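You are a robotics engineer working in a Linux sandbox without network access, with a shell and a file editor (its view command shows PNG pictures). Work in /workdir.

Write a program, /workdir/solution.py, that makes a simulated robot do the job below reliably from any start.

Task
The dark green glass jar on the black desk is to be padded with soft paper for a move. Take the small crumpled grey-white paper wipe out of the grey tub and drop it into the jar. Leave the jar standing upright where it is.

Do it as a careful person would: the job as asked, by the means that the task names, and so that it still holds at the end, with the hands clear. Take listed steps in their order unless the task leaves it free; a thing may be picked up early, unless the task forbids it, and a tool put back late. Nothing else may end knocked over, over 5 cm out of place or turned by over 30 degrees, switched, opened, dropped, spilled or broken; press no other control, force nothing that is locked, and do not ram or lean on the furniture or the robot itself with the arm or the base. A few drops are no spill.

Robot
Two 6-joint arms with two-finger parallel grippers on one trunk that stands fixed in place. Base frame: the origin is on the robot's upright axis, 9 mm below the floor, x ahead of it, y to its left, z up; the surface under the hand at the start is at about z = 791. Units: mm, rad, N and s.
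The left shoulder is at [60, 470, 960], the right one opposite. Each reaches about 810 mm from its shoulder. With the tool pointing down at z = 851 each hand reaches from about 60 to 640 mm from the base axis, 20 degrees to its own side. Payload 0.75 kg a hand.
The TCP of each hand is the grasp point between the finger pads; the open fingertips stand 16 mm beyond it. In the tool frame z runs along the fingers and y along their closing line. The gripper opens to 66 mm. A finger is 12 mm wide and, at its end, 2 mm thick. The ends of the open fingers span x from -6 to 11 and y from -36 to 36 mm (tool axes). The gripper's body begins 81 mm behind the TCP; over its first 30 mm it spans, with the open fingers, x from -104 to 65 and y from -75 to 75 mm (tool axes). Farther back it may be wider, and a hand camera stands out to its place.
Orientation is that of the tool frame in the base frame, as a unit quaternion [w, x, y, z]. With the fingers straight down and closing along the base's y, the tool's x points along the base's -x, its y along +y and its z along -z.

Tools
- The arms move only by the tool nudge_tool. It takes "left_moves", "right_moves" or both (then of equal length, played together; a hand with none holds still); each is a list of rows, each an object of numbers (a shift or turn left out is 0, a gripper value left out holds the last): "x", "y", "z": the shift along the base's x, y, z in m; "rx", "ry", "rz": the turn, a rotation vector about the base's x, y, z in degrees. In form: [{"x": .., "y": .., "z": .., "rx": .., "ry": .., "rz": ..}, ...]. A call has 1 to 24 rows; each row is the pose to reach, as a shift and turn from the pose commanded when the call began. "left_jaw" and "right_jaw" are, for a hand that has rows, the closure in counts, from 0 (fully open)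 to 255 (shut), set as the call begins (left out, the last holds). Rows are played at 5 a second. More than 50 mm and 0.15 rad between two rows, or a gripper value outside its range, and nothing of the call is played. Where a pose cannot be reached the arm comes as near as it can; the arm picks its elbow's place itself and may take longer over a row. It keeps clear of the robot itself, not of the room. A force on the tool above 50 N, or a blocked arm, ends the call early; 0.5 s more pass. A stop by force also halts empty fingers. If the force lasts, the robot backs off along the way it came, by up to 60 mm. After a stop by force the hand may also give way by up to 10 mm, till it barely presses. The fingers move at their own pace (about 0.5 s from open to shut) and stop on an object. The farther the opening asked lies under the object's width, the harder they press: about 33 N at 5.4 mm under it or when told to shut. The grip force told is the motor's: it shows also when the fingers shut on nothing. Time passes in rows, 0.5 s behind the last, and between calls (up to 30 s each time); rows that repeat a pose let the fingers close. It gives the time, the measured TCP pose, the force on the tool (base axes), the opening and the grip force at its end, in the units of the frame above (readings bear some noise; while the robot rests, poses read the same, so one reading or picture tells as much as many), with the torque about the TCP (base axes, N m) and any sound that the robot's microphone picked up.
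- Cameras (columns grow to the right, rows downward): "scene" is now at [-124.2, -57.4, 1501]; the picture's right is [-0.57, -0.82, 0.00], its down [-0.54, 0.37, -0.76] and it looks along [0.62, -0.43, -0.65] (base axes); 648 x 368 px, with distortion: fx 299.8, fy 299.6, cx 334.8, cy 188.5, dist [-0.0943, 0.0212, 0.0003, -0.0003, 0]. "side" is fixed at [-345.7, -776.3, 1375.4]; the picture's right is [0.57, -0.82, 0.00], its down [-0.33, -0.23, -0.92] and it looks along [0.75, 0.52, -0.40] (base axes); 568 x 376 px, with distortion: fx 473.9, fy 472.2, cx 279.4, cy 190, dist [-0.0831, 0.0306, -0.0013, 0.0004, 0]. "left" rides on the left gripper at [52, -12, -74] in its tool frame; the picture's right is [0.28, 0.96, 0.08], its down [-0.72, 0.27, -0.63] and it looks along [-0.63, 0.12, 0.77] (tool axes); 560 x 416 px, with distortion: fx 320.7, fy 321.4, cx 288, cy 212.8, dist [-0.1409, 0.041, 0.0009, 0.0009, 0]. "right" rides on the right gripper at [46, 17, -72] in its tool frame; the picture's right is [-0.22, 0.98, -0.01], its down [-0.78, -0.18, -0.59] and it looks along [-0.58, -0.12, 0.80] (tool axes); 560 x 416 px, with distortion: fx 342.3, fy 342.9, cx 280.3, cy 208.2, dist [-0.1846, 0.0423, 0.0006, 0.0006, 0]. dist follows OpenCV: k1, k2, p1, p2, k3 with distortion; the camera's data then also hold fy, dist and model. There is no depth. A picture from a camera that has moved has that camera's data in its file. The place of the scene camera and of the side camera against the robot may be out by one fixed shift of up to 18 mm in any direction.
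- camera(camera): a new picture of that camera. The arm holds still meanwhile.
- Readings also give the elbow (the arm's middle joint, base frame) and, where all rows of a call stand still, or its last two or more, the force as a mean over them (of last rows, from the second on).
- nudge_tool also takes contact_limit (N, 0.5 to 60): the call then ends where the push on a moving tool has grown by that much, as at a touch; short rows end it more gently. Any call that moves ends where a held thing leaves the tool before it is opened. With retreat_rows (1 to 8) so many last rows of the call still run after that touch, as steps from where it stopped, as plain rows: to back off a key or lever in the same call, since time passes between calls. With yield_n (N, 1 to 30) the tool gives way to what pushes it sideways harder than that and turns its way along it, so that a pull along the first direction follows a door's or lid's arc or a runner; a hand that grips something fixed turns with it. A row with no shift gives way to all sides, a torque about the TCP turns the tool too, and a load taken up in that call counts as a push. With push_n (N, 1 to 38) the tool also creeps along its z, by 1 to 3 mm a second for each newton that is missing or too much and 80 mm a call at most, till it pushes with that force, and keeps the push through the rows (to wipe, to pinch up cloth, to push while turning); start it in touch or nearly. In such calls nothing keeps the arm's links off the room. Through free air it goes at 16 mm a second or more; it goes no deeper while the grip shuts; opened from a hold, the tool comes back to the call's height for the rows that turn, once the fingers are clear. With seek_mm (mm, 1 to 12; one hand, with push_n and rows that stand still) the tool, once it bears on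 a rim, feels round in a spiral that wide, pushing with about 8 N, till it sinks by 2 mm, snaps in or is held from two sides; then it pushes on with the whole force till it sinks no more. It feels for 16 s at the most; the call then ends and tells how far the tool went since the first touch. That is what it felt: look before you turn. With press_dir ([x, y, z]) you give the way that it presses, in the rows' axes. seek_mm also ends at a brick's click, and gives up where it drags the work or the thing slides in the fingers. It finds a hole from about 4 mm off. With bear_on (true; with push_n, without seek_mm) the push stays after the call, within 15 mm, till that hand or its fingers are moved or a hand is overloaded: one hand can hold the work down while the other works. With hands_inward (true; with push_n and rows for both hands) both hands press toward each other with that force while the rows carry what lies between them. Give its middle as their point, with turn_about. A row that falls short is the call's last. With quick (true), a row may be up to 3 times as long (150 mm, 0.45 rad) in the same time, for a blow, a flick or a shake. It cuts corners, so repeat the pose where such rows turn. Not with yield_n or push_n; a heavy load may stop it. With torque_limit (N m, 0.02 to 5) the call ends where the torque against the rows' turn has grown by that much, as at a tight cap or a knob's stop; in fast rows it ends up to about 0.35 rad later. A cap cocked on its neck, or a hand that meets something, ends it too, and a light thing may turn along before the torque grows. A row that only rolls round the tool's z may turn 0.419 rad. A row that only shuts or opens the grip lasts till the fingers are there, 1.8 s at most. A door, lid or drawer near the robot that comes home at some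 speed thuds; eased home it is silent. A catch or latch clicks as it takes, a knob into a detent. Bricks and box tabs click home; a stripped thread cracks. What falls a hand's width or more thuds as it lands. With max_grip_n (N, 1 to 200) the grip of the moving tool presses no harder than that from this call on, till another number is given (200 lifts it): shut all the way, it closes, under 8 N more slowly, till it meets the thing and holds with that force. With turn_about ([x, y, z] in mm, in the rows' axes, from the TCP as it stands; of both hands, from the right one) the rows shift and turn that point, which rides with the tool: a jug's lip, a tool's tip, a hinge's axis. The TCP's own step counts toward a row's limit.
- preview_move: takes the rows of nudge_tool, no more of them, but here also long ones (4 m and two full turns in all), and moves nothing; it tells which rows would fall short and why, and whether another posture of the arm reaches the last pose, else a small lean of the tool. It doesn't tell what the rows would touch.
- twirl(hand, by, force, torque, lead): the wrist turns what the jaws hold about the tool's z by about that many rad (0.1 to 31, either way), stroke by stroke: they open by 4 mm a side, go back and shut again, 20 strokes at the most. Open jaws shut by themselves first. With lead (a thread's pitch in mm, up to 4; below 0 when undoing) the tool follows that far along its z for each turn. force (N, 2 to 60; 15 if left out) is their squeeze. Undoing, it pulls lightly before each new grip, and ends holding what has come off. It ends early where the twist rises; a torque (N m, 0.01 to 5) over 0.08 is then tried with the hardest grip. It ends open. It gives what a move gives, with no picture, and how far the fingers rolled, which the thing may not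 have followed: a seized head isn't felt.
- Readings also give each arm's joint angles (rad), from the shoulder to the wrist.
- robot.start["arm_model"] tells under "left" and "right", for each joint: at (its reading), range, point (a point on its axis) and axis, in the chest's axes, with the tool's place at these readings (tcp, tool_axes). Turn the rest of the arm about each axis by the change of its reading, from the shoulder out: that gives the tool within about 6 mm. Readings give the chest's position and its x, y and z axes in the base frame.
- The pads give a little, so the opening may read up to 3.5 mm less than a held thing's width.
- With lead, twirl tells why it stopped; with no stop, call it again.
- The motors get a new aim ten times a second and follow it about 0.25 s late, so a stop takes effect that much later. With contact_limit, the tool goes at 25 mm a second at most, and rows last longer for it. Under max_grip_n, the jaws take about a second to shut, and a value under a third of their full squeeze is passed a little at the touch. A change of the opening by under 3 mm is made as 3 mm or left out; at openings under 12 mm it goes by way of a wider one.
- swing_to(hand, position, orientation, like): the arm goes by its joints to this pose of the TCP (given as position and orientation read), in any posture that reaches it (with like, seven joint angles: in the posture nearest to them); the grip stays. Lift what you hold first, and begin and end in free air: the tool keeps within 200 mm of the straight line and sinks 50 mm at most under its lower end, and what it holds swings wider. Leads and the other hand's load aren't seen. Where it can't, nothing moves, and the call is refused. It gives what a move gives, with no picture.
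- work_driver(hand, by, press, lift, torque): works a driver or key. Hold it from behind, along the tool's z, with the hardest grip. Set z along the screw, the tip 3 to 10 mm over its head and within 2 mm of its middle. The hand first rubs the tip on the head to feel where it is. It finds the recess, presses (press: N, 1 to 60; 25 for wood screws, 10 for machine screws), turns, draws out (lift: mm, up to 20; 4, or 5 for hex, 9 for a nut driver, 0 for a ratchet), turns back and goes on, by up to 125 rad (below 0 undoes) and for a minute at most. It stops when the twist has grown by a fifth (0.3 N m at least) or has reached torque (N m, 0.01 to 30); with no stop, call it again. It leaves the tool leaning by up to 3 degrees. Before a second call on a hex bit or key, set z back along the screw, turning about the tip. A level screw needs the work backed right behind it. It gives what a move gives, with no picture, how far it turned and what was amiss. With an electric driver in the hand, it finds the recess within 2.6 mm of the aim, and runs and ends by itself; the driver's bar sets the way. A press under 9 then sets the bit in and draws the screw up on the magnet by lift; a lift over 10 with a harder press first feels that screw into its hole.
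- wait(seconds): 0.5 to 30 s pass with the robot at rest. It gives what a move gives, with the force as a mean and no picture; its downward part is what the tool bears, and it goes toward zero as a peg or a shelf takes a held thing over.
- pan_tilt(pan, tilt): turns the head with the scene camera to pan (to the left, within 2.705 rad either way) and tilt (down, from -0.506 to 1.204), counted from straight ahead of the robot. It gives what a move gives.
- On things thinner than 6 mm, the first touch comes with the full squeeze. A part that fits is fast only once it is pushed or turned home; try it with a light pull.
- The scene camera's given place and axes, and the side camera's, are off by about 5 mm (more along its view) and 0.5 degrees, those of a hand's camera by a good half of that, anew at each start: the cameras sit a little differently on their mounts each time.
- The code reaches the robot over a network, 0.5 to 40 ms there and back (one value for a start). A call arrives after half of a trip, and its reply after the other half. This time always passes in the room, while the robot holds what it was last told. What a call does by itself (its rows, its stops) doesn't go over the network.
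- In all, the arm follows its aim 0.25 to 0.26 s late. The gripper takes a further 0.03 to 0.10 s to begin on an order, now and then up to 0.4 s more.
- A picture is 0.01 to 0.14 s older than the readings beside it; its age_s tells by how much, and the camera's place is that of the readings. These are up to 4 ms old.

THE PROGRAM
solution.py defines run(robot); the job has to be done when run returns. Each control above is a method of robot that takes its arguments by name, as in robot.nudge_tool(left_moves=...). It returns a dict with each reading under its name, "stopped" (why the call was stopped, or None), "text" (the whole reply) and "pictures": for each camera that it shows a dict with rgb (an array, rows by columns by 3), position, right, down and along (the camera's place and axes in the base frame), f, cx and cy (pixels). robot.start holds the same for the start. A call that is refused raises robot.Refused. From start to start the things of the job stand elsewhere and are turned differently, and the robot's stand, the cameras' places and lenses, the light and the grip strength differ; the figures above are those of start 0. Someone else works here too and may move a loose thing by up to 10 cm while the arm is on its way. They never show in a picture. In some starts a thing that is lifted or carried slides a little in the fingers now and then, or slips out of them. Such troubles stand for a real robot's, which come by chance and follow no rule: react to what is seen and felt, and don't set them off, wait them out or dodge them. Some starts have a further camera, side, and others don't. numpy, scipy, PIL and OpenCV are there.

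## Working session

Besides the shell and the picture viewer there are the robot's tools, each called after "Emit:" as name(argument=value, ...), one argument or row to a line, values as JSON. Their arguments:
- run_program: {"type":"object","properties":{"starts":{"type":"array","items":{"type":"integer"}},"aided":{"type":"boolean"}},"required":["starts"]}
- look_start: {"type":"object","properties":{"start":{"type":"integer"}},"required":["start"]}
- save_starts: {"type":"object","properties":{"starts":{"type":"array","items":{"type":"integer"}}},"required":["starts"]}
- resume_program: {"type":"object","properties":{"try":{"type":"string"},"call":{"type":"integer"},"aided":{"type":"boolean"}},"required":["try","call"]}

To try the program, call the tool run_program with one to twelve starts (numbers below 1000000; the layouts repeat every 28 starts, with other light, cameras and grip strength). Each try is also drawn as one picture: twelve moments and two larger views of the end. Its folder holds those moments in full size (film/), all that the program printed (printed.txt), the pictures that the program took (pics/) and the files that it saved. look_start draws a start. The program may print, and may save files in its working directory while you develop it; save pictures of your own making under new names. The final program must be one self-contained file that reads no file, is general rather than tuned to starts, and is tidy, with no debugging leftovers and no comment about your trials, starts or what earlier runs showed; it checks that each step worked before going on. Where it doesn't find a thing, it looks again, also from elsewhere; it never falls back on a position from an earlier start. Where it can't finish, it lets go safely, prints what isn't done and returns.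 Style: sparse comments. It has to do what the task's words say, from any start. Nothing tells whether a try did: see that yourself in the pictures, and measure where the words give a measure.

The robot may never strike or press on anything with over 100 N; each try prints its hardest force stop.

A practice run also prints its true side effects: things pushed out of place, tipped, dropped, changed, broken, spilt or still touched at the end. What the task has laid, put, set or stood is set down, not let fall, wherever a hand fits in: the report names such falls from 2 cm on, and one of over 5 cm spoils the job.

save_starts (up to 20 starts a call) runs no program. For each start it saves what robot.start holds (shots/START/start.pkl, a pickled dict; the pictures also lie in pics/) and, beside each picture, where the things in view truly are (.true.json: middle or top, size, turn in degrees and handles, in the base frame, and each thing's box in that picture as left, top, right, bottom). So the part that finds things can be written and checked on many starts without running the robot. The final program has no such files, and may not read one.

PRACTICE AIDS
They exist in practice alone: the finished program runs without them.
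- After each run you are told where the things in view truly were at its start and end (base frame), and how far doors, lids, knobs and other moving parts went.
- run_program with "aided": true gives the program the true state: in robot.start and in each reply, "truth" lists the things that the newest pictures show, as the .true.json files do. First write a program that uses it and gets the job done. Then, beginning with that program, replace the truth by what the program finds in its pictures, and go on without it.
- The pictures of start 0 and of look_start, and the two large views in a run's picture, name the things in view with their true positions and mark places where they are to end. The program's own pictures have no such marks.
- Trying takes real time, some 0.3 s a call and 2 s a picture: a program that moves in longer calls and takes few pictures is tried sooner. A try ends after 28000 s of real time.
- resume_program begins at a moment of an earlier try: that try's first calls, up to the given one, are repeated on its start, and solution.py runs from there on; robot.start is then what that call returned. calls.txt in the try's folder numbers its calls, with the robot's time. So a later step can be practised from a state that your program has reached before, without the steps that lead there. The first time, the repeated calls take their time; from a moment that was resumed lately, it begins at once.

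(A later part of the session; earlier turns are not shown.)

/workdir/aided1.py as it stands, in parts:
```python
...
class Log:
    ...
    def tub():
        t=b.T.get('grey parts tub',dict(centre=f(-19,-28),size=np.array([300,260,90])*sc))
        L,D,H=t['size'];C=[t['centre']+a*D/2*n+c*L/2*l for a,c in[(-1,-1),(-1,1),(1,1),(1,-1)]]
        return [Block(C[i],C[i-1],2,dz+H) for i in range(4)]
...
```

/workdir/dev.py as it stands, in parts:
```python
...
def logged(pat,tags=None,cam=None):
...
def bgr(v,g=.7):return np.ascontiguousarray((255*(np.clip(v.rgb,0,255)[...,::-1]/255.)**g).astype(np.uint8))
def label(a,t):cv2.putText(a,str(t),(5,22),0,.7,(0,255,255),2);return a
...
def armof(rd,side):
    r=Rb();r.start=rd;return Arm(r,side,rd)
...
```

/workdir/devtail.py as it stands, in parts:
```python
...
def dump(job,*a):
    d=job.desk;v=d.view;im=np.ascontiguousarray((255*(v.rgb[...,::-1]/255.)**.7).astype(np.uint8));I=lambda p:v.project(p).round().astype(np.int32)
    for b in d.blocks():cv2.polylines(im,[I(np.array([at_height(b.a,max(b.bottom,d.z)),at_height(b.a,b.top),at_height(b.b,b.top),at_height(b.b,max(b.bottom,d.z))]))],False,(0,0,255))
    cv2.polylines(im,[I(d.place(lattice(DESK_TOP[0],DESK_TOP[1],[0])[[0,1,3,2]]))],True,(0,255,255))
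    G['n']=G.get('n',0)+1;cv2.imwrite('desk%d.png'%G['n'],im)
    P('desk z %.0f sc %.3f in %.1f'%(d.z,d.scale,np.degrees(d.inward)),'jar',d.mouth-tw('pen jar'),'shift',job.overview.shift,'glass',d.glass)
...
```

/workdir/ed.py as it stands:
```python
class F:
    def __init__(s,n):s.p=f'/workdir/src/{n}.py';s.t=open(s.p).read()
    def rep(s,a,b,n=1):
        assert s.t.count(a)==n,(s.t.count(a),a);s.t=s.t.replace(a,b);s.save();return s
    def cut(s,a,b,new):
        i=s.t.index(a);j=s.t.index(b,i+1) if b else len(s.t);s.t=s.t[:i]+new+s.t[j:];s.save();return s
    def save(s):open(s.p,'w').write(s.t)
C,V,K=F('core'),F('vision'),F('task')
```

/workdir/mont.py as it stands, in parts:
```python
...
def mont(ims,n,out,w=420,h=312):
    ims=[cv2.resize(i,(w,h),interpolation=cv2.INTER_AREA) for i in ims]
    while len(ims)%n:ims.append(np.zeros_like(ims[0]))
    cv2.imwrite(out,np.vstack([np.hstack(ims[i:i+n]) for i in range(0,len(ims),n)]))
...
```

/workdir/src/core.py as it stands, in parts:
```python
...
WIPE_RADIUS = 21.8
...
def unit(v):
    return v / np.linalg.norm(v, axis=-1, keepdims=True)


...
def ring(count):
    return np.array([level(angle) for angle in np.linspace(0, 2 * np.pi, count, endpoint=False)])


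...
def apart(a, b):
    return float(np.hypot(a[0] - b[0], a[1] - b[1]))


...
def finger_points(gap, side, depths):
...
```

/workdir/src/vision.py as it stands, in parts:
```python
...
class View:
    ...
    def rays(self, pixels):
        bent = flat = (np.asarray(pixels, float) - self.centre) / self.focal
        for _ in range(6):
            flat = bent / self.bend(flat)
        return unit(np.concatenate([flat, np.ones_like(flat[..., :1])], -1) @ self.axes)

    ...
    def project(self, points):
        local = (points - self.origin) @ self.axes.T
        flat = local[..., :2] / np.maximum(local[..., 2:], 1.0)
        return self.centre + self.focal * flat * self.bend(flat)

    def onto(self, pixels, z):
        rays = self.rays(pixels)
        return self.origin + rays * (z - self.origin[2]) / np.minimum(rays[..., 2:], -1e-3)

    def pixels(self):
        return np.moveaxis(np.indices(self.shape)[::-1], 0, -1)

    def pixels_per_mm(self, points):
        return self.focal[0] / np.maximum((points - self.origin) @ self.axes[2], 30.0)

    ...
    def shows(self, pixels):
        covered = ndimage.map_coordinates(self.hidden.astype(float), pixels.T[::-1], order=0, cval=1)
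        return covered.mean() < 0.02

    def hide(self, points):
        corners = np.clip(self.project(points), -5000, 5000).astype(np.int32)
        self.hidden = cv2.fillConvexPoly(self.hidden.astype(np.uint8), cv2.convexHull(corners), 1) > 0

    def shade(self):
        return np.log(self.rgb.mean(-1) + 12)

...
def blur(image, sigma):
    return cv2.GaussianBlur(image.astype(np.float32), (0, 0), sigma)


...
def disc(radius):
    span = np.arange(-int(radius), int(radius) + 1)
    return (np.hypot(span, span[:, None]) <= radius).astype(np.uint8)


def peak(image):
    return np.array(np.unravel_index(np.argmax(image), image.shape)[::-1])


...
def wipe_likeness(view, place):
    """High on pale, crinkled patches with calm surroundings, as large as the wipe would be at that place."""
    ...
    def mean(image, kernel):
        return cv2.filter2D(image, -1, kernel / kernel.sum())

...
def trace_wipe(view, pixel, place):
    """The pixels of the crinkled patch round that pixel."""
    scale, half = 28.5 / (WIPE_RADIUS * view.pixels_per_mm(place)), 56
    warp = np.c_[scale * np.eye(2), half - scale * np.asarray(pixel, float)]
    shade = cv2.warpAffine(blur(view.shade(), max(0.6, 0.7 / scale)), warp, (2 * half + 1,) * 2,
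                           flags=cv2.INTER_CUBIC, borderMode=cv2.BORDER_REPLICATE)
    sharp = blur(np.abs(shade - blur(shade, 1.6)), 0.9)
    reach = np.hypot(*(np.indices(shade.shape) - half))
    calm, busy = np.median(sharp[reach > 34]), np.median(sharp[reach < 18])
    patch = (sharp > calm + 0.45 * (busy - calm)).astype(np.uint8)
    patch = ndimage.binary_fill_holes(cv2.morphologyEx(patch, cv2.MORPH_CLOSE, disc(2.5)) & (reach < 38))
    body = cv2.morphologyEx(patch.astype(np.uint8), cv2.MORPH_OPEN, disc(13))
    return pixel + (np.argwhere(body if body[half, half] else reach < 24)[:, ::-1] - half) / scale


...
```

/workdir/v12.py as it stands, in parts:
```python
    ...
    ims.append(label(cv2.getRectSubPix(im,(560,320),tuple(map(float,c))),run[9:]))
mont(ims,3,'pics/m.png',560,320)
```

```bash
cd /workdir && cat > mkset.py <<'E'
exec(open('dev.py').read())
import itertools
S=[]
for f in sorted(glob.glob('runs/01[2-9]*/log.pkl')+glob.glob('runs/02*/log.pkl')):
    run=f.split('/')[1]
    if run.startswith('013') and run!='013_start0':continue
    for s,tag,c,p,T,rd in logged(run,['inspect','pick'],'hand'):
        if 'truth' not in rd:break
        a=armof(rd,c)
        if a.gap<40:continue
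        W=np.array(T['crumpled wipe']['centre']);W0=np.array(TT(s%28)['crumpled wipe']['centre']);sc=(T['pen jar']['foot_top_z'][0]-9)/750
        S.append(dict(run=run,tag=tag,p=p,W=W,out=apart(W,W0)>140,sc=sc,pos=a.position,axes=a.axes,gap=a.gap))
pickle.dump(S,open('set.pkl','wb'));print(len(S),sum(x['out'] for x in S))
E
python mkset.py; cat > v14.py <<'E'
exec(open('dev.py').read())
S=pickle.load(open('set.pkl','rb'));ims=[];tub=[];fa=[];sel=eval(sys.argv[1]) if len(sys.argv)>1 else slice(None);outs=[]
for x in S:
    v=View(x['p']);W=x['W']
    for side in(-1,1):v.hide(x['pos']+finger_points(x['gap'],side,[16,-10,-35,-50])@x['axes'].T)
    c=v.project(W);r=WIPE_RADIUS*v.pixels_per_mm(W);vis=v.shows(c+r*.7*ring(12)[:,:2]);P=W if vis else v.onto(v.centre-[0,70],W[2])
    d=np.linalg.norm(v.onto(v.pixels(),W[2])-W,axis=-1);L=wipe_likeness(v,P)*~v.hidden;far=L*(d>50)*(np.linalg.norm(v.onto(v.pixels(),W[2])-P,axis=-1)<170)
    fa.append((round(float(far.max()),2),x['run'][1:].replace('start','')))
    if not vis:continue
    n=L*(d<30)
    if not x['out']:tub.append(n.max());continue
    outs.append(n.max());im=bgr(v);pa=trace_wipe(v,peak(n),W) if n.max()>0 else c[None];k=42/r
    im=cv2.warpAffine(im,np.c_[k*np.eye(2),90-k*pa.mean(0)],(180,180),flags=2);cv2.polylines(im,[cv2.convexHull((k*(pa-pa.mean(0))+90).astype(np.int32))],True,(0,0,255));ims.append(label(im,'%s %.2f'%(x['run'][9:],n.max())))
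print('tub',np.round(100*np.sort(tub)[:6]),'out',np.round(100*np.sort(outs)[:10]),'false',sorted(fa)[::-1][:8]);mont(ims[sel],10,'pics/m.png',170,170)
E
python v14.py "slice(None,None,2)"
```

```text
213 51
tub [66. 67. 69. 70. 70. 71.] out [40. 47. 52. 54. 54. 56. 56. 56. 58. 59.] false [(0.72, '17_20'), (0.71, '13_0'), (0.7, '13_0'), (0.57, '16_23'), (0.56, '13_0'), (0.51, '17_14'), (0.51, '17_11'), (0.5, '17_20')]
```

View /workdir/pics/m.png

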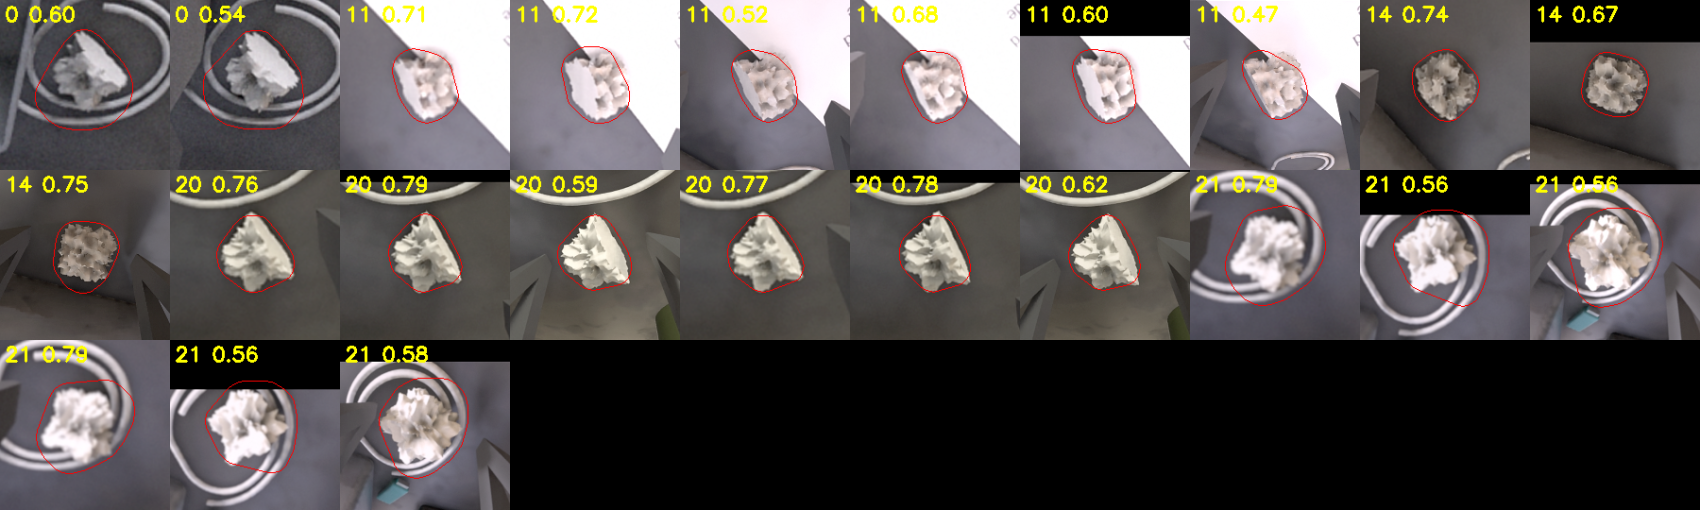

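```bash
cd /workdir && python - <<'E'
from ed import *
V.rep('''    patch = (sharp > calm + 0.45 * (busy - calm)).astype(np.uint8)
''','''    patch = (sharp > calm + 0.45 * (busy - calm)).astype(np.uint8)
    ground = np.median(shade[reach > 34])
    if np.median(shade[reach < 18]) > ground + 0.45:  # on a dark top, leave out thin pale things such as a cable
        patch &= cv2.dilate(cv2.erode(blur(shade, 1.5), disc(8)), disc(12)) > ground + 0.15
''')
E
cat > v15.py <<'E'
exec(open('dev.py').read())
S=pickle.load(open('set.pkl','rb'));F=[];sz=[]
for x in S:
    v=View(x['p']);W=x['W']
    for side in(-1,1):v.hide(x['pos']+finger_points(x['gap'],side,[16,-10,-35,-50])@x['axes'].T)
    c=v.project(W);r=WIPE_RADIUS*v.pixels_per_mm(W);vis=v.shows(c+r*1.1*ring(12)[:,:2]);P=W if vis else v.onto(v.centre-[0,70],W[2])
    G=v.onto(v.pixels(),W[2]);d=np.linalg.norm(G-W,axis=-1);L=wipe_likeness(v,P)*~v.hidden;far=L*(d>50)*(np.linalg.norm(G-P,axis=-1)<170)
    def tr(px):
        Q=v.onto(px,W[2]);pa=trace_wipe(v,px,Q);ry=v.rays(pa);m=unit(ry.mean(0));return pa,np.sqrt(2*np.mean(np.sum((ry-m)**2,1)))*np.linalg.norm(Q-v.origin)/WIPE_RADIUS/x['sc'],Q
    if vis:pa,s,_=tr(peak(L*(d<30)));sz.append((x['out'],s,len(pa)==1789))
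    if x['tag']=='inspect' and far.max()>.4:
        pa,s,Q=tr(peak(far));k=42/WIPE_RADIUS/v.pixels_per_mm(Q);im=cv2.warpAffine(bgr(v),np.c_[k*np.eye(2),90-k*pa.mean(0)],(180,180),flags=2);cv2.polylines(im,[cv2.convexHull((k*(pa-pa.mean(0))+90).astype(np.int32))],True,(0,0,255));F.append((far.max(),label(im,'%.2f s%.2f%s'%(far.max(),s,'F'*(len(pa)==1789)))))
sz=np.array(sz)
for o in(0,1):a=sz[sz[:,0]==o];print(o,len(a),np.round(100*np.percentile(a[:,1],[0,5,50,95,100])),'fallback',a[:,2].sum())
F.sort(key=lambda a:-a[0]);mont([a[1] for a in F[:20]],10,'pics/m.png',170,170)
E
python v15.py
```

```text
0 145 [ 62.  82.  92.  99. 102.] fallback 0.0
1 40 [ 81.  87.  93. 111. 113.] fallback 0.0
```

View /workdir/pics/m.png

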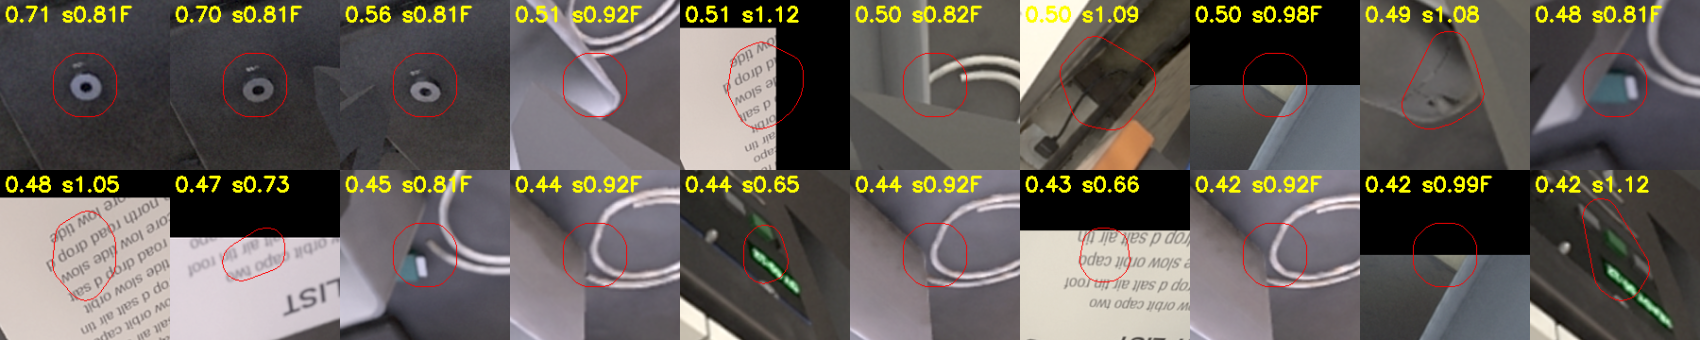

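```bash
cd /workdir && cat src/core.py
```

```text
"""Take the crumpled wipe out of the tub and drop it into the green jar."""
from copy import copy
from dataclasses import dataclass

import cv2
import numpy as np
from scipy import ndimage
from scipy.optimize import least_squares
from scipy.spatial.transform import Rotation

UP = np.array([0.0, 0.0, 1.0])
SIDES = ("left", "right")
ATTEMPTS = 8

# Usual sizes in mm; the workplace's own scale is measured at each run.
FLOOR = 9.0
DESK_HEIGHT = 750.0
SCREEN_WIDTH = 624.0
SCREEN_RISE = 139.0
WIPE_RADIUS = 21.8
WIPE_RISE = 14.7
WIPE_FLATNESS = 0.72
JAR_RADIUS = 35.0
GLASS_RADIUS = 38.0
JAR_HEIGHT = 3.53  # in radii
TUB_SHAPE = np.array([0.87, 1.0, 0.3])  # depth, width and height, in widths

# Counted inward and to the left from the screen's lower left corner.
DESK_TOP = np.array([[-440, 125], [-620, 250]])
FURNITURE = (  # from, to, radius, top, bottom
    ((20, 9), (20, -650), 15, 540, 0),  # monitor
    ((-102, 258), (193, 258), 30, 470, 0),  # rack beside the desk
    ((-102, 258), (-102, 750), 30, 470, 285),
    ((-302, 289), (193, 289), 30, 150, 0))

HELD = np.array([3.0, 0.0, 14.0])  # the held wipe's middle in the tool frame
FULL_GAP = 66.0
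HALF_GAP = 48.0
HOLD_GAP = 11.0
TIGHT_GAP = 5.0
MAX_ROWS = 24
MAX_STRIDE = 49.0
JOINT_SLACK = np.array([0.004, 0.019, 0.011])  # friction play of waist, shoulder and elbow


class Trouble(Exception):
    """A step did not work."""


class Slipped(Trouble):
    pass


class OutOfReach(Trouble):
    pass


# ---------------------------------------------------------------- geometry

def unit(v):
    return v / np.linalg.norm(v, axis=-1, keepdims=True)


def level(heading):
    return np.array([np.cos(heading), np.sin(heading), 0.0])


def ring(count):
    return np.array([level(angle) for angle in np.linspace(0, 2 * np.pi, count, endpoint=False)])


def heading_of(v):
    return np.arctan2(v[1], v[0])


def at_height(point, z):
    return np.array([point[0], point[1], z], float)


def apart(a, b):
    return float(np.hypot(a[0] - b[0], a[1] - b[1]))


def tool_axes(heading, lean, roll=0.0):
    """Fingers down, then leaned forward along the heading and rolled about themselves."""
    angles = np.stack(np.broadcast_arrays(heading, np.pi - lean, roll), -1)
    return Rotation.from_euler("ZYZ", angles).as_matrix()


def way_out(axes):
    return unit(UP - axes[:, 2])


@dataclass
class Block:
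    """An upright obstacle: all within `radius` of the stretch a-b, from `bottom` to `top`."""
    a: np.ndarray
    b: np.ndarray
    radius: float
    top: float
    bottom: float = 0.0

    def distance(self, points):
        run = (self.b - self.a)[:2]
        offset = points[..., :2] - self.a[:2]
        share = np.clip(offset @ run / max(run @ run, 1e-6), 0, 1)
        aside = np.linalg.norm(offset - share[..., None] * run, axis=-1) - self.radius
        above = np.maximum(points[..., 2] - self.top, self.bottom - points[..., 2])
        outside = np.hypot(np.maximum(aside, 0), np.maximum(above, 0))
        return outside + np.minimum(np.maximum(aside, above), 0)


def lattice(xs, ys, zs):
    return np.stack(np.meshgrid(xs, ys, zs), -1).reshape(-1, 3).astype(float)


def finger_points(gap, side, depths):
    slices = []
    for z in depths:
        back = (16 - z) / 76
        xs = np.linspace(-6 - 34 * back, 11 + 5 * back, 3)
        slices.append(lattice(xs, side * (gap / 2 + np.array([0, 3 + 35 * back])), [z]))
    return np.vstack(slices)


# ---------------------------------------------------------------- arms

class Arm:
    def __init__(self, robot, side, readings):
        self.robot, self.side, self.readings = robot, side, readings
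        model = robot.start["arm_model"][side]
        joints = np.array(model["point"])
        self.shoulder = joints[1] + robot.start["chest position"]
        upper = joints[3] - joints[1]
        self.upper = np.linalg.norm(upper)
        self.fore = np.linalg.norm(joints[5] - joints[3])
        self.hand = np.linalg.norm(model["tcp"] - joints[5])
        outward = level(heading_of(joints[5] - joints[1]))
        self.lowest = np.arctan2(upper[2], upper @ outward) + model["at"][1] - model["range"][1][1]
        lens = robot.start["pictures"][side]
        self.camera = (lens["position"] - self.position) @ self.axes
        self.camera_axes = np.array([lens["right"], lens["down"], lens["along"]]) @ self.axes
        self.slack = np.zeros(3)
        self.loaded = False

    @property
    def position(self):
        return np.array(self.readings[self.side + "_position"], float)

    @property
    def axes(self):
        w, x, y, z = self.readings[self.side + "_orientation"]
        return Rotation.from_quat([x, y, z, w]).as_matrix()

    @property
    def gap(self):
        return self.readings[self.side + "_opening"]

    @property
    def shut(self):
        return self.gap < 2 * HOLD_GAP

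    @property
    def squeezes(self):
        return self.readings[self.side + "_grip_force"] > 0.45

    def look(self):
        view = take_picture(self.robot, self.side)
        for side in (-1, 1):
            view.hide(self.position + finger_points(self.gap, side, [16, -10, -35, -50]) @ self.axes.T)
        return view

    def heading_to(self, point):
        return heading_of(point - self.shoulder)

    def posture(self, position, axes):
        """Waist turn, upper arm elevation and elbow bend for tool poses."""
        wrist = position - self.hand * axes[..., 2] - self.shoulder
        span = np.linalg.norm(wrist, axis=-1)
        cosine = (span ** 2 - self.upper ** 2 - self.fore ** 2) / (2 * self.upper * self.fore)
        bend = np.arccos(np.clip(cosine, -1, 1))
        rise = np.arctan2(self.fore * np.sin(bend), self.upper + self.fore * np.cos(bend))
        turn = np.arctan2(wrist[..., 1], wrist[..., 0])
        return np.stack([turn, np.arcsin(wrist[..., 2] / span) + rise, bend], -1)

    def elbow_and_wrist(self, posture):
        turn, rise, bend = np.moveaxis(posture, -1, 0)
        elbow = self.shoulder + self.upper * tool_axes(turn, np.pi / 2 + rise)[..., 2]
        return elbow, elbow + self.fore * tool_axes(turn, np.pi / 2 + rise - bend)[..., 2]

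    def wrist_angles(self, position, axes):
        turn, rise, bend = np.moveaxis(self.posture(position, axes), -1, 0)
        hand = np.swapaxes(tool_axes(turn, np.pi / 2 + rise - bend), -1, -2) @ axes
        return np.arccos(np.clip(hand[..., 2, 2], -1, 1)), np.arctan2(hand[..., 2, 1], -hand[..., 2, 0])

    def reserve(self, position, axes):
        """Joint travel left at tool poses, in rad; below zero they are out of reach."""
        _, rise, bend = np.moveaxis(self.posture(position, axes), -1, 0)
        pitch, roll = self.wrist_angles(position, axes)
        return np.minimum.reduce([rise - self.lowest - 0.03, (bend - 0.46) / 2, 2.75 - bend,
                                  (pitch - 0.15) / 2, (3.0 - np.abs(roll)) / 3])

    def outline(self, gap):
        """Points on the gripper, in its own frame."""
        depths = np.linspace(16, -60, 6)
        return np.vstack([
            finger_points(gap, -1, depths), finger_points(gap, 1, depths),
            lattice([-38, -8, 22], np.linspace(-75, 75, 7), [-76, -96]),
            lattice([-104, -80, -56], [-24, 0, 24], [-85, -125]),
            self.camera + lattice([-9, 9], [-9, 9], [-18, 0]) @ self.camera_axes,
            np.linspace(self.camera, [25, self.camera[1], -105], 4)])

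    def clearance(self, position, axes, gap, blocks):
        """Least distance of gripper, wrist and forearm from the blocks at tool poses."""
        gripper = position[..., None, :] + self.outline(gap) @ np.swapaxes(axes, -1, -2)
        elbow, wrist = self.elbow_and_wrist(self.posture(position, axes))
        neck = np.linspace(wrist + 70 * axes[..., 2], wrist, 3, axis=-2)
        points = np.concatenate([gripper, neck, np.linspace(wrist, elbow, 8, axis=-2)], axis=-2)
        girth = np.r_[np.zeros(gripper.shape[-2]), 38, 44, 55, np.full(8, 42)]
        sureness = np.clip(2.2 - np.linalg.norm(points - position[..., None, :], axis=-1) / 100, 1, 2)
        return np.min([((block.distance(points) - girth) * sureness).min(-1) for block in blocks], axis=0)

    def miss(self, origin, rays, position, axes):
        """By how much the rays pass the arm at a tool pose."""
        elbow, wrist = self.elbow_and_wrist(self.posture(position, axes))
        hand = position + np.array([[0, 0, -5], [0, 0, -60], [-25, 0, -110]]) @ axes.T
        balls = np.vstack([np.linspace(self.shoulder, elbow, 7), np.linspace(elbow, wrist, 7), hand]) - origin
        along = np.maximum(rays @ balls.T, 0)
        radii = np.r_[np.full(7, 42), np.full(7, 52), 42, 75, 85]
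        return (np.sqrt(np.maximum(np.sum(balls ** 2, 1) - along ** 2, 0)) - radii).min(-1)

    def stands(self, toward):
        """Drawn-in poses, more or less facing the given point."""
        headings = self.heading_to(toward) + np.radians(np.arange(-50, 36, 17))
        return [(self.shoulder + 200 * level(heading) + 140 * UP, tool_axes(heading, 0.0)) for heading in headings]

    def pose_to_see(self, target, height, aside, blocks):
        """The most upright free pose, at least so high over the target, that shows it past the fingertips."""
        axes = tool_axes(self.heading_to(target), np.arange(0.05, 0.8, 0.02))
        sight = axes @ ([0.0, 0.0, 30.0] - self.camera)
        lens = axes @ self.camera
        for raised in range(0, 121, 20):
            positions = target - lens + sight * (height + raised + lens[:, 2:]) / sight[:, 2:] + aside * axes[..., 1]
            reserve = np.minimum(self.reserve(positions, axes), 0.07)
            reserve[self.clearance(positions, axes, FULL_GAP, blocks) < 40] = -1
            if reserve.max() > 0:
                return positions[np.argmax(reserve)], axes[np.argmax(reserve)]
        raise OutOfReach(f"the {self.side} hand cannot get a view of the wipe")

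    def path(self, position, axes, step, bulge):
        """Poses from the present one to the goal, rolling the way round that the wrist allows."""
        start, start_axes = self.position, self.axes
        tip = Rotation.align_vectors(axes[:, 2], start_axes[:, 2])[0]
        roll = Rotation.from_matrix((tip.as_matrix() @ start_axes).T @ axes).as_rotvec()[2]
        length = np.linalg.norm(position - start) + 2.5 * np.linalg.norm(bulge)
        paths = []
        for twist in (roll, roll - np.copysign(2 * np.pi, roll)):
            count = int(np.ceil(max(length / step, np.hypot(tip.magnitude() / 0.08, twist / 0.14), 1)))
            share = np.linspace(0, 1, count + 1)[:, None]
            turned = Rotation.from_rotvec(share * tip.as_rotvec()).as_matrix() @ start_axes
            paths.append((start + share * (position - start) + np.sin(np.pi * share) * bulge,
                          turned @ Rotation.from_rotvec(share * twist * UP).as_matrix()))
        return min(paths, key=lambda path: abs(np.unwrap(self.wrist_angles(*path)[1])[-1]))

    def detour(self, position, axes, blocks):
        """How far the way to a pose should bulge to keep off the blocks."""
        positions, turned = self.path(position, axes, 30.0, np.zeros(3))
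        arch = np.sin(np.linspace(0, np.pi, len(positions)))[:, None]

        def risk(bulge):
            way = positions + arch * bulge
            near = np.maximum(40 - self.clearance(way, turned, self.gap, blocks), 0)
            short = np.maximum(-self.reserve(way, turned), 0)
            return np.mean(near ** 2) + 1e4 * np.mean(short) + 0.3 * np.linalg.norm(bulge)

        offsets = [-110, -50, 0, 50, 110]
        return min(lattice(offsets, offsets, [0, 60]), key=risk)

    def play(self, positions, axes):
        """Send poses as rows, counted from the first of them; tell whether all were played."""
        for first in range(0, len(positions) - 1, MAX_ROWS):
            part = slice(first + 1, first + 1 + MAX_ROWS)
            shifts = (positions[part] - positions[first]) / 1000
            turns = Rotation.from_matrix(axes[part] @ axes[first].T).as_rotvec(degrees=True)
            rows = [dict(zip(("x", "y", "z", "rx", "ry", "rz"), row)) for row in np.c_[shifts, turns].tolist()]
            self.readings.update(self.robot.nudge_tool(**{self.side + "_moves": rows}))
            stopped = self.readings["stopped"]
            if stopped and "left the tool" not in stopped:
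                raise Trouble(f"the {self.side} arm was {stopped}")
            self.check_hold()
            if stopped:
                return False
        return True

    def move(self, position, axes=None, step=30.0, blocks=()):
        """Go to a pose, taking up the play of joints that reverse."""
        axes = self.axes if axes is None else axes
        for _ in range(8):
            bulge = self.detour(position, axes, blocks) if blocks else np.zeros(3)
            positions, turned = self.path(position, axes, step, bulge)
            postures = self.posture(positions, turned)
            slack, self.slack = [self.slack], np.zeros(3)
            for change in np.diff(postures, axis=0):
                slack.append(np.clip(slack[-1] + 3 * change, -JOINT_SLACK, JOINT_SLACK))
            positions += self.elbow_and_wrist(postures + slack)[1] - self.elbow_and_wrist(postures)[1]
            for last, this in zip(positions, positions[1:]):
                this -= (this - last) * max(0, 1 - MAX_STRIDE / max(np.linalg.norm(this - last), 1))
            if self.play(positions, turned):
                behind = postures[-1] - self.posture(self.position, self.axes)
                self.slack = np.clip(slack[-1] + behind, -JOINT_SLACK, JOINT_SLACK)
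                return
        raise Trouble(f"the {self.side} arm keeps being stopped")

    def settle(self, position, within=2.5):
        for _ in range(4):
            if np.linalg.norm(position - self.position) < within:
                break
            self.move(position, step=8.0)

    def rise(self, z):
        """Draw the hand back and up to that height."""
        if self.position[2] < z - 10:
            self.move(self.position + 20 * UP, step=10.0)
        if self.position[2] < z - 10:
            self.move(self.position + min(z - self.position[2], 80) * way_out(self.axes), step=15.0)
        if self.position[2] < z - 25:
            self.move(at_height(self.position - 50 * level(self.heading_to(self.position)), z), step=20.0)

    def set_gap(self, gap, rows=4):
        closure = int(round(255 * (1 - gap / FULL_GAP)))
        order = {self.side + "_moves": [{"z": 0.0}] * rows, self.side + "_jaw": closure}
        self.readings.update(self.robot.nudge_tool(**order))

    def check_hold(self):
        if self.loaded and not self.squeezes:
            self.set_gap(TIGHT_GAP)
            self.loaded = self.squeezes
            if not self.loaded:
                raise Slipped("the wipe is not in the fingers")

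    def let_go(self, gap=FULL_GAP):
        self.loaded = False
        for _ in range(3):
            if self.gap < gap - 3:
                self.set_gap(gap)


@dataclass
class Plan:
    position: np.ndarray
    axes: np.ndarray
    gap: float
    clearance: float
    cost: float

    @property
    def works(self):
        return self.clearance > 4 and np.isfinite(self.cost)


def cheapest(arm, positions, axes, gap, blocks, cost, wanted):
    reserve = arm.reserve(positions, axes)
    clearance = np.full(len(axes), -100.0)
    usable = reserve > 0
    if usable.any():
        clearance[usable] = arm.clearance(positions[usable], axes[usable], gap, blocks)
    cost = cost + 3 * np.maximum(1 - clearance / wanted, 0) ** 2 + 5 * np.maximum(0.07 - reserve, 0)
    cost = np.where(usable, cost + 10 * (clearance <= 4), np.inf)
    best = np.argmin(cost)
    return Plan(positions[best], axes[best], gap, clearance[best], cost[best])


def pinch_position(wipe, axes, dip=4.0):
    """The TCP that has the wipe between the pads and the fingertips `dip` under its middle, clear of the floor."""
    position = wipe - axes @ [1.5, 0.0, 13.0]
    tips = lattice([-6, 11], [-30, 30], [16]) @ np.swapaxes(axes, -1, -2)
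    position[..., 2] = wipe[2] - dip - tips[..., 2].min(-1)
    return position


def plan_pinch(arm, wipe, blocks):
    swing, lean, roll = np.radians(np.vstack([
        lattice(np.arange(-60, 61, 10), np.arange(5, 56, 2.5), [0]),
        lattice(np.arange(-150, 181, 30), [0, 8, 16], np.arange(-165, 181, 15))])).T
    twist = np.abs((swing - roll + np.pi) % (2 * np.pi) - np.pi)
    axes = tool_axes(arm.heading_to(wipe) + swing, lean, roll)
    cost = 0.8 * np.abs(lean - 0.17) + 0.4 * twist + 3 * np.abs(axes[:, 2, 1]) + 20 * (twist > 2.0)
    positions = pinch_position(wipe, axes)
    plans = [cheapest(arm, positions, axes, gap, blocks, cost + extra, 22)
             for gap, extra in ((FULL_GAP, 0.0), (HALF_GAP, 0.3))]
    return min(plans, key=lambda plan: plan.cost)


def plan_release(arm, mouth, inward, blocks):
    """A pose that holds the wipe over the jar's mouth, rolled over so that the camera looks in."""
    grid = lattice(np.arange(-48, 49, 4), np.arange(24, 61, 3), [-24, -12, 0, 12, 24])
    swing, lean, roll = np.radians(grid).T
    axes = tool_axes(inward + swing, lean, np.pi + roll)
    cost = 0.4 * np.abs(swing) + 1.2 * np.abs(lean - 0.63) + 1.2 * np.abs(roll)
    plans = []
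    for height, extra in ((24, 0.0), (32, 0.3), (42, 0.7)):
        positions = mouth + height * UP - axes @ HELD
        entries = before(positions, inward)
        unwinds = np.abs(arm.wrist_angles(positions, axes)[1] - arm.wrist_angles(entries, axes)[1]) > 2
        barred = np.where(unwinds | (arm.reserve(entries, axes) < 0), np.inf, 0)
        plans.append(cheapest(arm, positions, axes, FULL_GAP, blocks, cost + extra + barred, 35))
    return min(plans, key=lambda plan: plan.cost)


def before(position, inward, back=110, up=55):
    return position - back * level(inward) + up * UP
```

```bash
cd /workdir && cat src/vision.py
```

```text
# ---------------------------------------------------------------- pictures

class View:
    def __init__(self, picture):
        self.rgb = np.asarray(picture["rgb"], np.float32)
        self.origin = np.array(picture["position"], float)
        self.axes = np.array([picture["right"], picture["down"], picture["along"]], float)
        self.focal = np.array([picture["f"], picture.get("fy", picture["f"])])
        self.centre = np.array([picture["cx"], picture["cy"]])
        self.dist = np.array(picture.get("dist", np.zeros(5)), float)
        self.shape = self.rgb.shape[:2]
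        self.hidden = np.zeros(self.shape, bool)

    def rays(self, pixels):
        bent = flat = (np.asarray(pixels, float) - self.centre) / self.focal
        for _ in range(6):
            flat = bent / self.bend(flat)
        return unit(np.concatenate([flat, np.ones_like(flat[..., :1])], -1) @ self.axes)

    def bend(self, flat):
        square = np.minimum(np.sum(flat ** 2, -1, keepdims=True), 2.5)
        return 1 + self.dist[0] * square + self.dist[1] * square ** 2

    def project(self, points):
        local = (points - self.origin) @ self.axes.T
        flat = local[..., :2] / np.maximum(local[..., 2:], 1.0)
        return self.centre + self.focal * flat * self.bend(flat)

    def onto(self, pixels, z):
        rays = self.rays(pixels)
        return self.origin + rays * (z - self.origin[2]) / np.minimum(rays[..., 2:], -1e-3)

    def pixels(self):
        return np.moveaxis(np.indices(self.shape)[::-1], 0, -1)

    def pixels_per_mm(self, points):
        return self.focal[0] / np.maximum((points - self.origin) @ self.axes[2], 30.0)

    def sample(self, image, points):
        """The image's values where the points show; NaN where they are out of sight."""
        where = np.moveaxis(self.project(points), -1, 0)[::-1]
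        return ndimage.map_coordinates(np.where(self.hidden, np.nan, image), where, order=1, cval=np.nan)

    def shows(self, pixels):
        covered = ndimage.map_coordinates(self.hidden.astype(float), pixels.T[::-1], order=0, cval=1)
        return covered.mean() < 0.02

    def hide(self, points):
        corners = np.clip(self.project(points), -5000, 5000).astype(np.int32)
        self.hidden = cv2.fillConvexPoly(self.hidden.astype(np.uint8), cv2.convexHull(corners), 1) > 0

    def shade(self):
        return np.log(self.rgb.mean(-1) + 12)

    def tints(self):
        """Red and blue against green, as log ratios, with the colour cast taken out."""
        logs = np.log(blur(self.rgb, 1.0) + 6)
        ratios = logs[..., ::2] - logs[..., 1:2]
        return np.moveaxis(ratios - np.median(ratios[logs[..., 1] < 5], axis=0), -1, 0)


def take_picture(robot, camera):
    return View(robot.camera(camera=camera)["pictures"][camera])


def blur(image, sigma):
    return cv2.GaussianBlur(image.astype(np.float32), (0, 0), sigma)


def ramp(value, zero, one):
    return np.clip((value - zero) / (one - zero), 0, 1)


def disc(radius):
    span = np.arange(-int(radius), int(radius) + 1)
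    return (np.hypot(span, span[:, None]) <= radius).astype(np.uint8)


def peak(image):
    return np.array(np.unravel_index(np.argmax(image), image.shape)[::-1])


def jar_likeness(view):
    red, blue = view.tints()
    return ramp(blue, -0.12, -0.34) * ramp(red, 0.03, -0.04)


def greenness(view):
    red, blue = view.tints()
    return -(0.6 * red + 0.4 * blue) * ramp(blue - red, 0.3, 0.15)


def glass_likeness(view):
    red, blue = view.tints()
    return ramp(red, -0.3, -0.7) * ramp(blue, 0.55, 0.35)


# ---------------------------------------------------------------- finding things

def find_screen_middle(view):
    """The pixel where the monitor's blue tracks are densest."""
    red, blue = view.tints()
    brightest, darkest = cv2.dilate(view.rgb[..., 2], disc(3)), cv2.erode(view.rgb[..., 0], disc(6))
    tracks = (blue - red > 0.2) & (brightest > 0.75 * np.percentile(view.rgb[..., 2], 99.5)) & (darkest < 0.6 * brightest)
    density = blur(tracks & (view.rays(view.pixels())[..., 2] > -0.72), 0.08 * view.focal[0])
    return peak(density) if density.max() > 0.15 else None


def find_screen_edge(view):
    """The pixels of the lit screen's lower left and lower right corner."""
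    middle = find_screen_middle(view)
    if middle is None:
        return None
    blue = blur(view.rgb[..., 2], 0.8)
    near = np.linalg.norm(view.pixels() - middle, axis=-1) < 0.12 * view.focal[0]
    parts, _ = ndimage.label(ndimage.binary_opening(blue > 0.58 * np.percentile(blue[near], 90)))
    screen = parts == np.argmax(np.bincount(parts[near & (parts > 0)]))
    hull = cv2.convexHull(view.pixels()[screen].astype(np.float32))
    corners = cv2.approxPolyN(hull, 4).reshape(-1, 2)
    lower = corners[np.argsort(view.rays(corners)[:, 2])[:2]]
    return lower[np.argsort(lower[:, 0])]


def find_upright(view, likeness, feet, radius, height):
    """The foot, among those given, of the upright cylinder that best covers the likeness."""
    away = unit((feet - view.origin) * [1, 1, 0])
    frames = np.stack([radius * away, radius * np.cross(UP, away), np.tile(height * UP, (len(feet), 1))], 1)
    levels = np.linspace(0, 1, 6)
    inner = np.vstack([lattice([0], [-0.65, 0, 0.65], levels), [[-0.65, 0, 0], [0.65, 0, 1]]])
    outer = np.vstack([lattice([0], [-1.35, 1.35], levels), lattice([-1.35], [-0.6, 0, 0.6], [0]),
                       lattice([1.35], [-0.6, 0, 0.6], [1])])
    inside, outside = (np.nan_to_num(view.sample(likeness, feet[:, None] + part @ frames), nan=0.3).mean(1)
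                       for part in (inner, outer))
    best = np.argmax(inside - outside)
    return feet[best], inside[best] - outside[best]


def find_tub(view, places, heading):
    """The rim's corners of the tub that stands at about one of the places, and how well they fit."""
    pale = blur(np.log(view.rgb.min(-1) + 12), 0.7)
    papery = ramp(blur(pale, 4.0) - np.nanmedian(view.sample(pale, places)), 0.4, 0.65)
    signs = np.array([[-1, -1, 0], [1, -1, 0], [1, 1, 0], [-1, 1, 0]])
    shares = np.linspace(0.08, 0.92, 8)[:, None, None, None]

    def contrast(bright, dark, full):
        step = view.sample(pale, bright) - view.sample(pale, dark)
        return np.maximum(np.nan_to_num(np.clip(step / full, -1, 1)).mean(0), 0)

    def fit(middles, turn, width):
        corners = Rotation.from_rotvec(turn * UP).apply(signs * TUB_SHAPE * width / 2)
        rise = width * TUB_SHAPE * UP
        runs = np.roll(corners, -1, 0) - corners
        out = unit(np.cross(runs, UP))
        feet = middles[:, None] + corners + shares * runs
        far = np.sum((feet[0] - view.origin) * out, -1) > 0
        away = np.where(far[..., None], out, -out)
        rim = feet + rise
        edge = np.maximum(contrast(rim - 2 * away, rim + 5 * away, 0.5), contrast(rim - out, rim + 5 * out, 0.5))
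        crease = np.minimum(contrast(feet + 10 * out, feet, 0.15), contrast(feet - 20 * out, feet, 0.15))
        foot = np.where(far, crease, contrast(feet - 2 * out, feet + 6 * out, 0.5))
        floor = np.nan_to_num(view.sample(papery, middles + 30 * level(heading)))
        score = np.sqrt(edge + 0.5 * foot).mean(-1) - 0.4 * floor
        return score.max(), middles[np.argmax(score)], corners + rise

    nearby = lattice(np.arange(-8, 9, 2), np.arange(-8, 9, 2), [0])
    fits = []
    for width in np.arange(245, 330, 7):
        _, rough, _ = fit(places, heading, width)
        fits += [fit(rough + nearby, heading + turn, width) for turn in np.linspace(-0.15, 0.15, 11)]
    score, middle, corners = max(fits, key=lambda found: found[0])
    return middle + corners, score


def crinkle(shade):
    """From 0 to 1: how much the shade varies in all directions at once."""
    down, right = np.gradient(shade)
    a, b, c = blur(right * right, 1.3), blur(down * down, 1.3), blur(right * down, 1.3)
    gap = np.hypot(a - b, 2 * c)
    weak, strong = np.sqrt(np.maximum(a + b - gap, 0)), np.sqrt(a + b + gap)
    grain = np.percentile(weak, 30)
    return ramp(weak - 0.2 * strong, grain + 0.002, 1.5 * grain + 0.02)


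def wipe_likeness(view, place):
    """High on pale, crinkled patches with calm surroundings, as large as the wipe would be at that place."""
    radius = WIPE_RADIUS * view.pixels_per_mm(place)
    scale = 9.6 / radius
    shade = cv2.resize(blur(view.shade(), max(0.5, 0.5 / scale)), None, fx=scale, fy=scale, interpolation=cv2.INTER_CUBIC)
    inner, outer = disc(7.5), disc(18) - np.pad(disc(12), 6)

    def mean(image, kernel):
        return cv2.filter2D(image, -1, kernel / kernel.sum())

    busy = crinkle(shade)
    uneven = np.sqrt(np.maximum(mean(shade ** 2, outer) - mean(shade, outer) ** 2, 0))
    score = mean(busy, inner) - mean(busy, outer) - 0.2 * ramp(uneven, 0.1, 0.5)
    red, blue = (blur(tint, radius / 2) for tint in view.tints())
    return cv2.resize(score, view.shape[::-1]) * ramp(np.hypot(red, blue + 0.03), 0.3, 0.18)


def trace_wipe(view, pixel, place):
    """The pixels of the crinkled patch round that pixel."""
    scale, half = 28.5 / (WIPE_RADIUS * view.pixels_per_mm(place)), 56
    warp = np.c_[scale * np.eye(2), half - scale * np.asarray(pixel, float)]
    shade = cv2.warpAffine(blur(view.shade(), max(0.6, 0.7 / scale)), warp, (2 * half + 1,) * 2,
                           flags=cv2.INTER_CUBIC, borderMode=cv2.BORDER_REPLICATE)
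    sharp = blur(np.abs(shade - blur(shade, 1.6)), 0.9)
    reach = np.hypot(*(np.indices(shade.shape) - half))
    calm, busy = np.median(sharp[reach > 34]), np.median(sharp[reach < 18])
    patch = (sharp > calm + 0.45 * (busy - calm)).astype(np.uint8)
    ground = np.median(shade[reach > 34])
    if np.median(shade[reach < 18]) > ground + 0.45:  # on a dark top, leave out thin pale things such as a cable
        patch &= cv2.dilate(cv2.erode(blur(shade, 1.5), disc(8)), disc(12)) > ground + 0.15
    patch = ndimage.binary_fill_holes(cv2.morphologyEx(patch, cv2.MORPH_CLOSE, disc(2.5)) & (reach < 38))
    body = cv2.morphologyEx(patch.astype(np.uint8), cv2.MORPH_OPEN, disc(13))
    return pixel + (np.argwhere(body if body[half, half] else reach < 24)[:, ::-1] - half) / scale


@dataclass
class Sighting:
    """A ball seen from a hand: where the hand and its camera were, its direction and angular radius."""
    hand: np.ndarray
    view: View
    ray: np.ndarray
    size: float


def triangulate(sightings, expected, doubt):
    """The wipe's middle and the worst misfit. The hand's tilt is taken to be misread alike in all sightings."""
    def misfit(x):
        terms = [x[4:] / 0.05, (x[2:4] - expected[2:]) / doubt]
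        for seen in sightings:
            tilt = Rotation.from_rotvec(x[4:] @ seen.view.axes)
            offset = tilt.apply(x[:3] - seen.hand) + seen.hand - seen.view.origin
            distance = np.linalg.norm(offset)
            drift = 0.5 + np.linalg.norm(seen.hand - sightings[-1].hand) / 50
            foreshortening = np.sqrt(np.linalg.norm(seen.ray * [WIPE_FLATNESS, WIPE_FLATNESS, 1]))
            terms += [(offset - distance * seen.ray) / drift, [(distance * seen.size / foreshortening - x[3]) / 0.7]]
        return np.concatenate(terms)

    fit = least_squares(misfit, np.r_[expected, 0, 0, 0], x_scale=[1] * 4 + [0.01] * 3)
    return fit.x[:3], np.abs(fit.fun).max()


def find_held_edge(views, middle, outward, across):
    """How far outward from `middle` a crinkled thing sticks out of the shut fingers, and how clearly.

    Only what stays the same in all of the hand's pictures counts; the lengths are those of the last one."""
    lengths = np.arange(-10, 56, 0.5)
    points = middle + lengths[:, None, None] * outward + np.arange(-9, 9.1, 0.5)[:, None] * across
    shades = [blur(view.shade(), 1.2) for view in views]
    details = np.array([shade - blur(shade, 3.0) for shade in shades])
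    sharp = np.maximum(details.min(0), -details.max(0))
    grain = np.median(np.abs(details))
    busy = views[-1].sample(ramp(cv2.dilate(sharp, disc(2)), 3 * grain, 3 * grain + 0.03), points)
    profile = np.nansum(busy, 1) / np.maximum(np.isfinite(busy).sum(1), 8)
    drop = np.convolve(profile, np.r_[np.full(10, -0.06), np.full(24, 1 / 24)], "valid")
    return lengths[np.argmax(drop) + 24], drop.max()


def fit_jar(view, mouth, radius, reach):
    """The jar's mouth within `reach` of the guess, how well its outline fits and how much of it shows."""
    green = blur(ramp(greenness(view), 0.04, 0.13), 0.7)

    def contrast(mouths, band):
        edge, outward = jar_outline(view, mouths, radius)
        return view.sample(green, edge - band * outward) - 1.5 * view.sample(green, edge + band * outward)

    guess, rise = mouth, 9.0
    for step in (min(reach / 10, 5.0), 2.0, 0.7):
        span = np.arange(-reach, reach + 0.1, step)
        mouths = mouth + lattice(span, span, np.linspace(-rise, rise, 7))
        score = np.nan_to_num(contrast(mouths, max(step, 1.0))).mean(1)
        mouth = mouths[np.argmax(score - 0.0002 * np.linalg.norm((mouths - guess) * [1, 1, 10], axis=1))]
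        reach, rise = 2 * step, 0.7 * rise
    edges = contrast(mouth[None], 2.0)
    mouth = view.onto(view.project(mouth), (mouth[2] + guess[2]) / 2)
    return mouth, np.nansum(edges) / max(np.isfinite(edges).sum(), 20), np.isfinite(edges).mean()


def jar_outline(view, mouths, radius):
    around = ring(72)
    wall_shows = ((view.origin - mouths) @ around.T > radius)[..., None]
    return mouths[:, None] + radius * (around - JAR_HEIGHT * wall_shows * UP), around * (1 + wall_shows)


def lies_in_jar(view, mouth, radius):
    """From 0 to 1: how surely a colourless patch of the wipe's size lies on the jar's green bottom."""
    green = blur(greenness(view), 1.0)
    spots = lattice(np.linspace(-1, 1, 21), np.linspace(-1, 1, 21), [0])
    spots = 0.85 * radius * spots[np.linalg.norm(spots, axis=1) <= 1]
    spots = mouth + (0.6 - JAR_HEIGHT) * radius * UP + spots[:, None]
    inside = view.sample(green, spots + radius * np.vstack([0.12 * ring(24), 0.3 * ring(24)]))
    outside = view.sample(green, spots + 0.8 * radius * ring(24))
    middle = np.median(inside, axis=1, keepdims=True)
    return np.max((inside < 0.045).mean(1) * (outside > middle + 0.045).mean(1))
```

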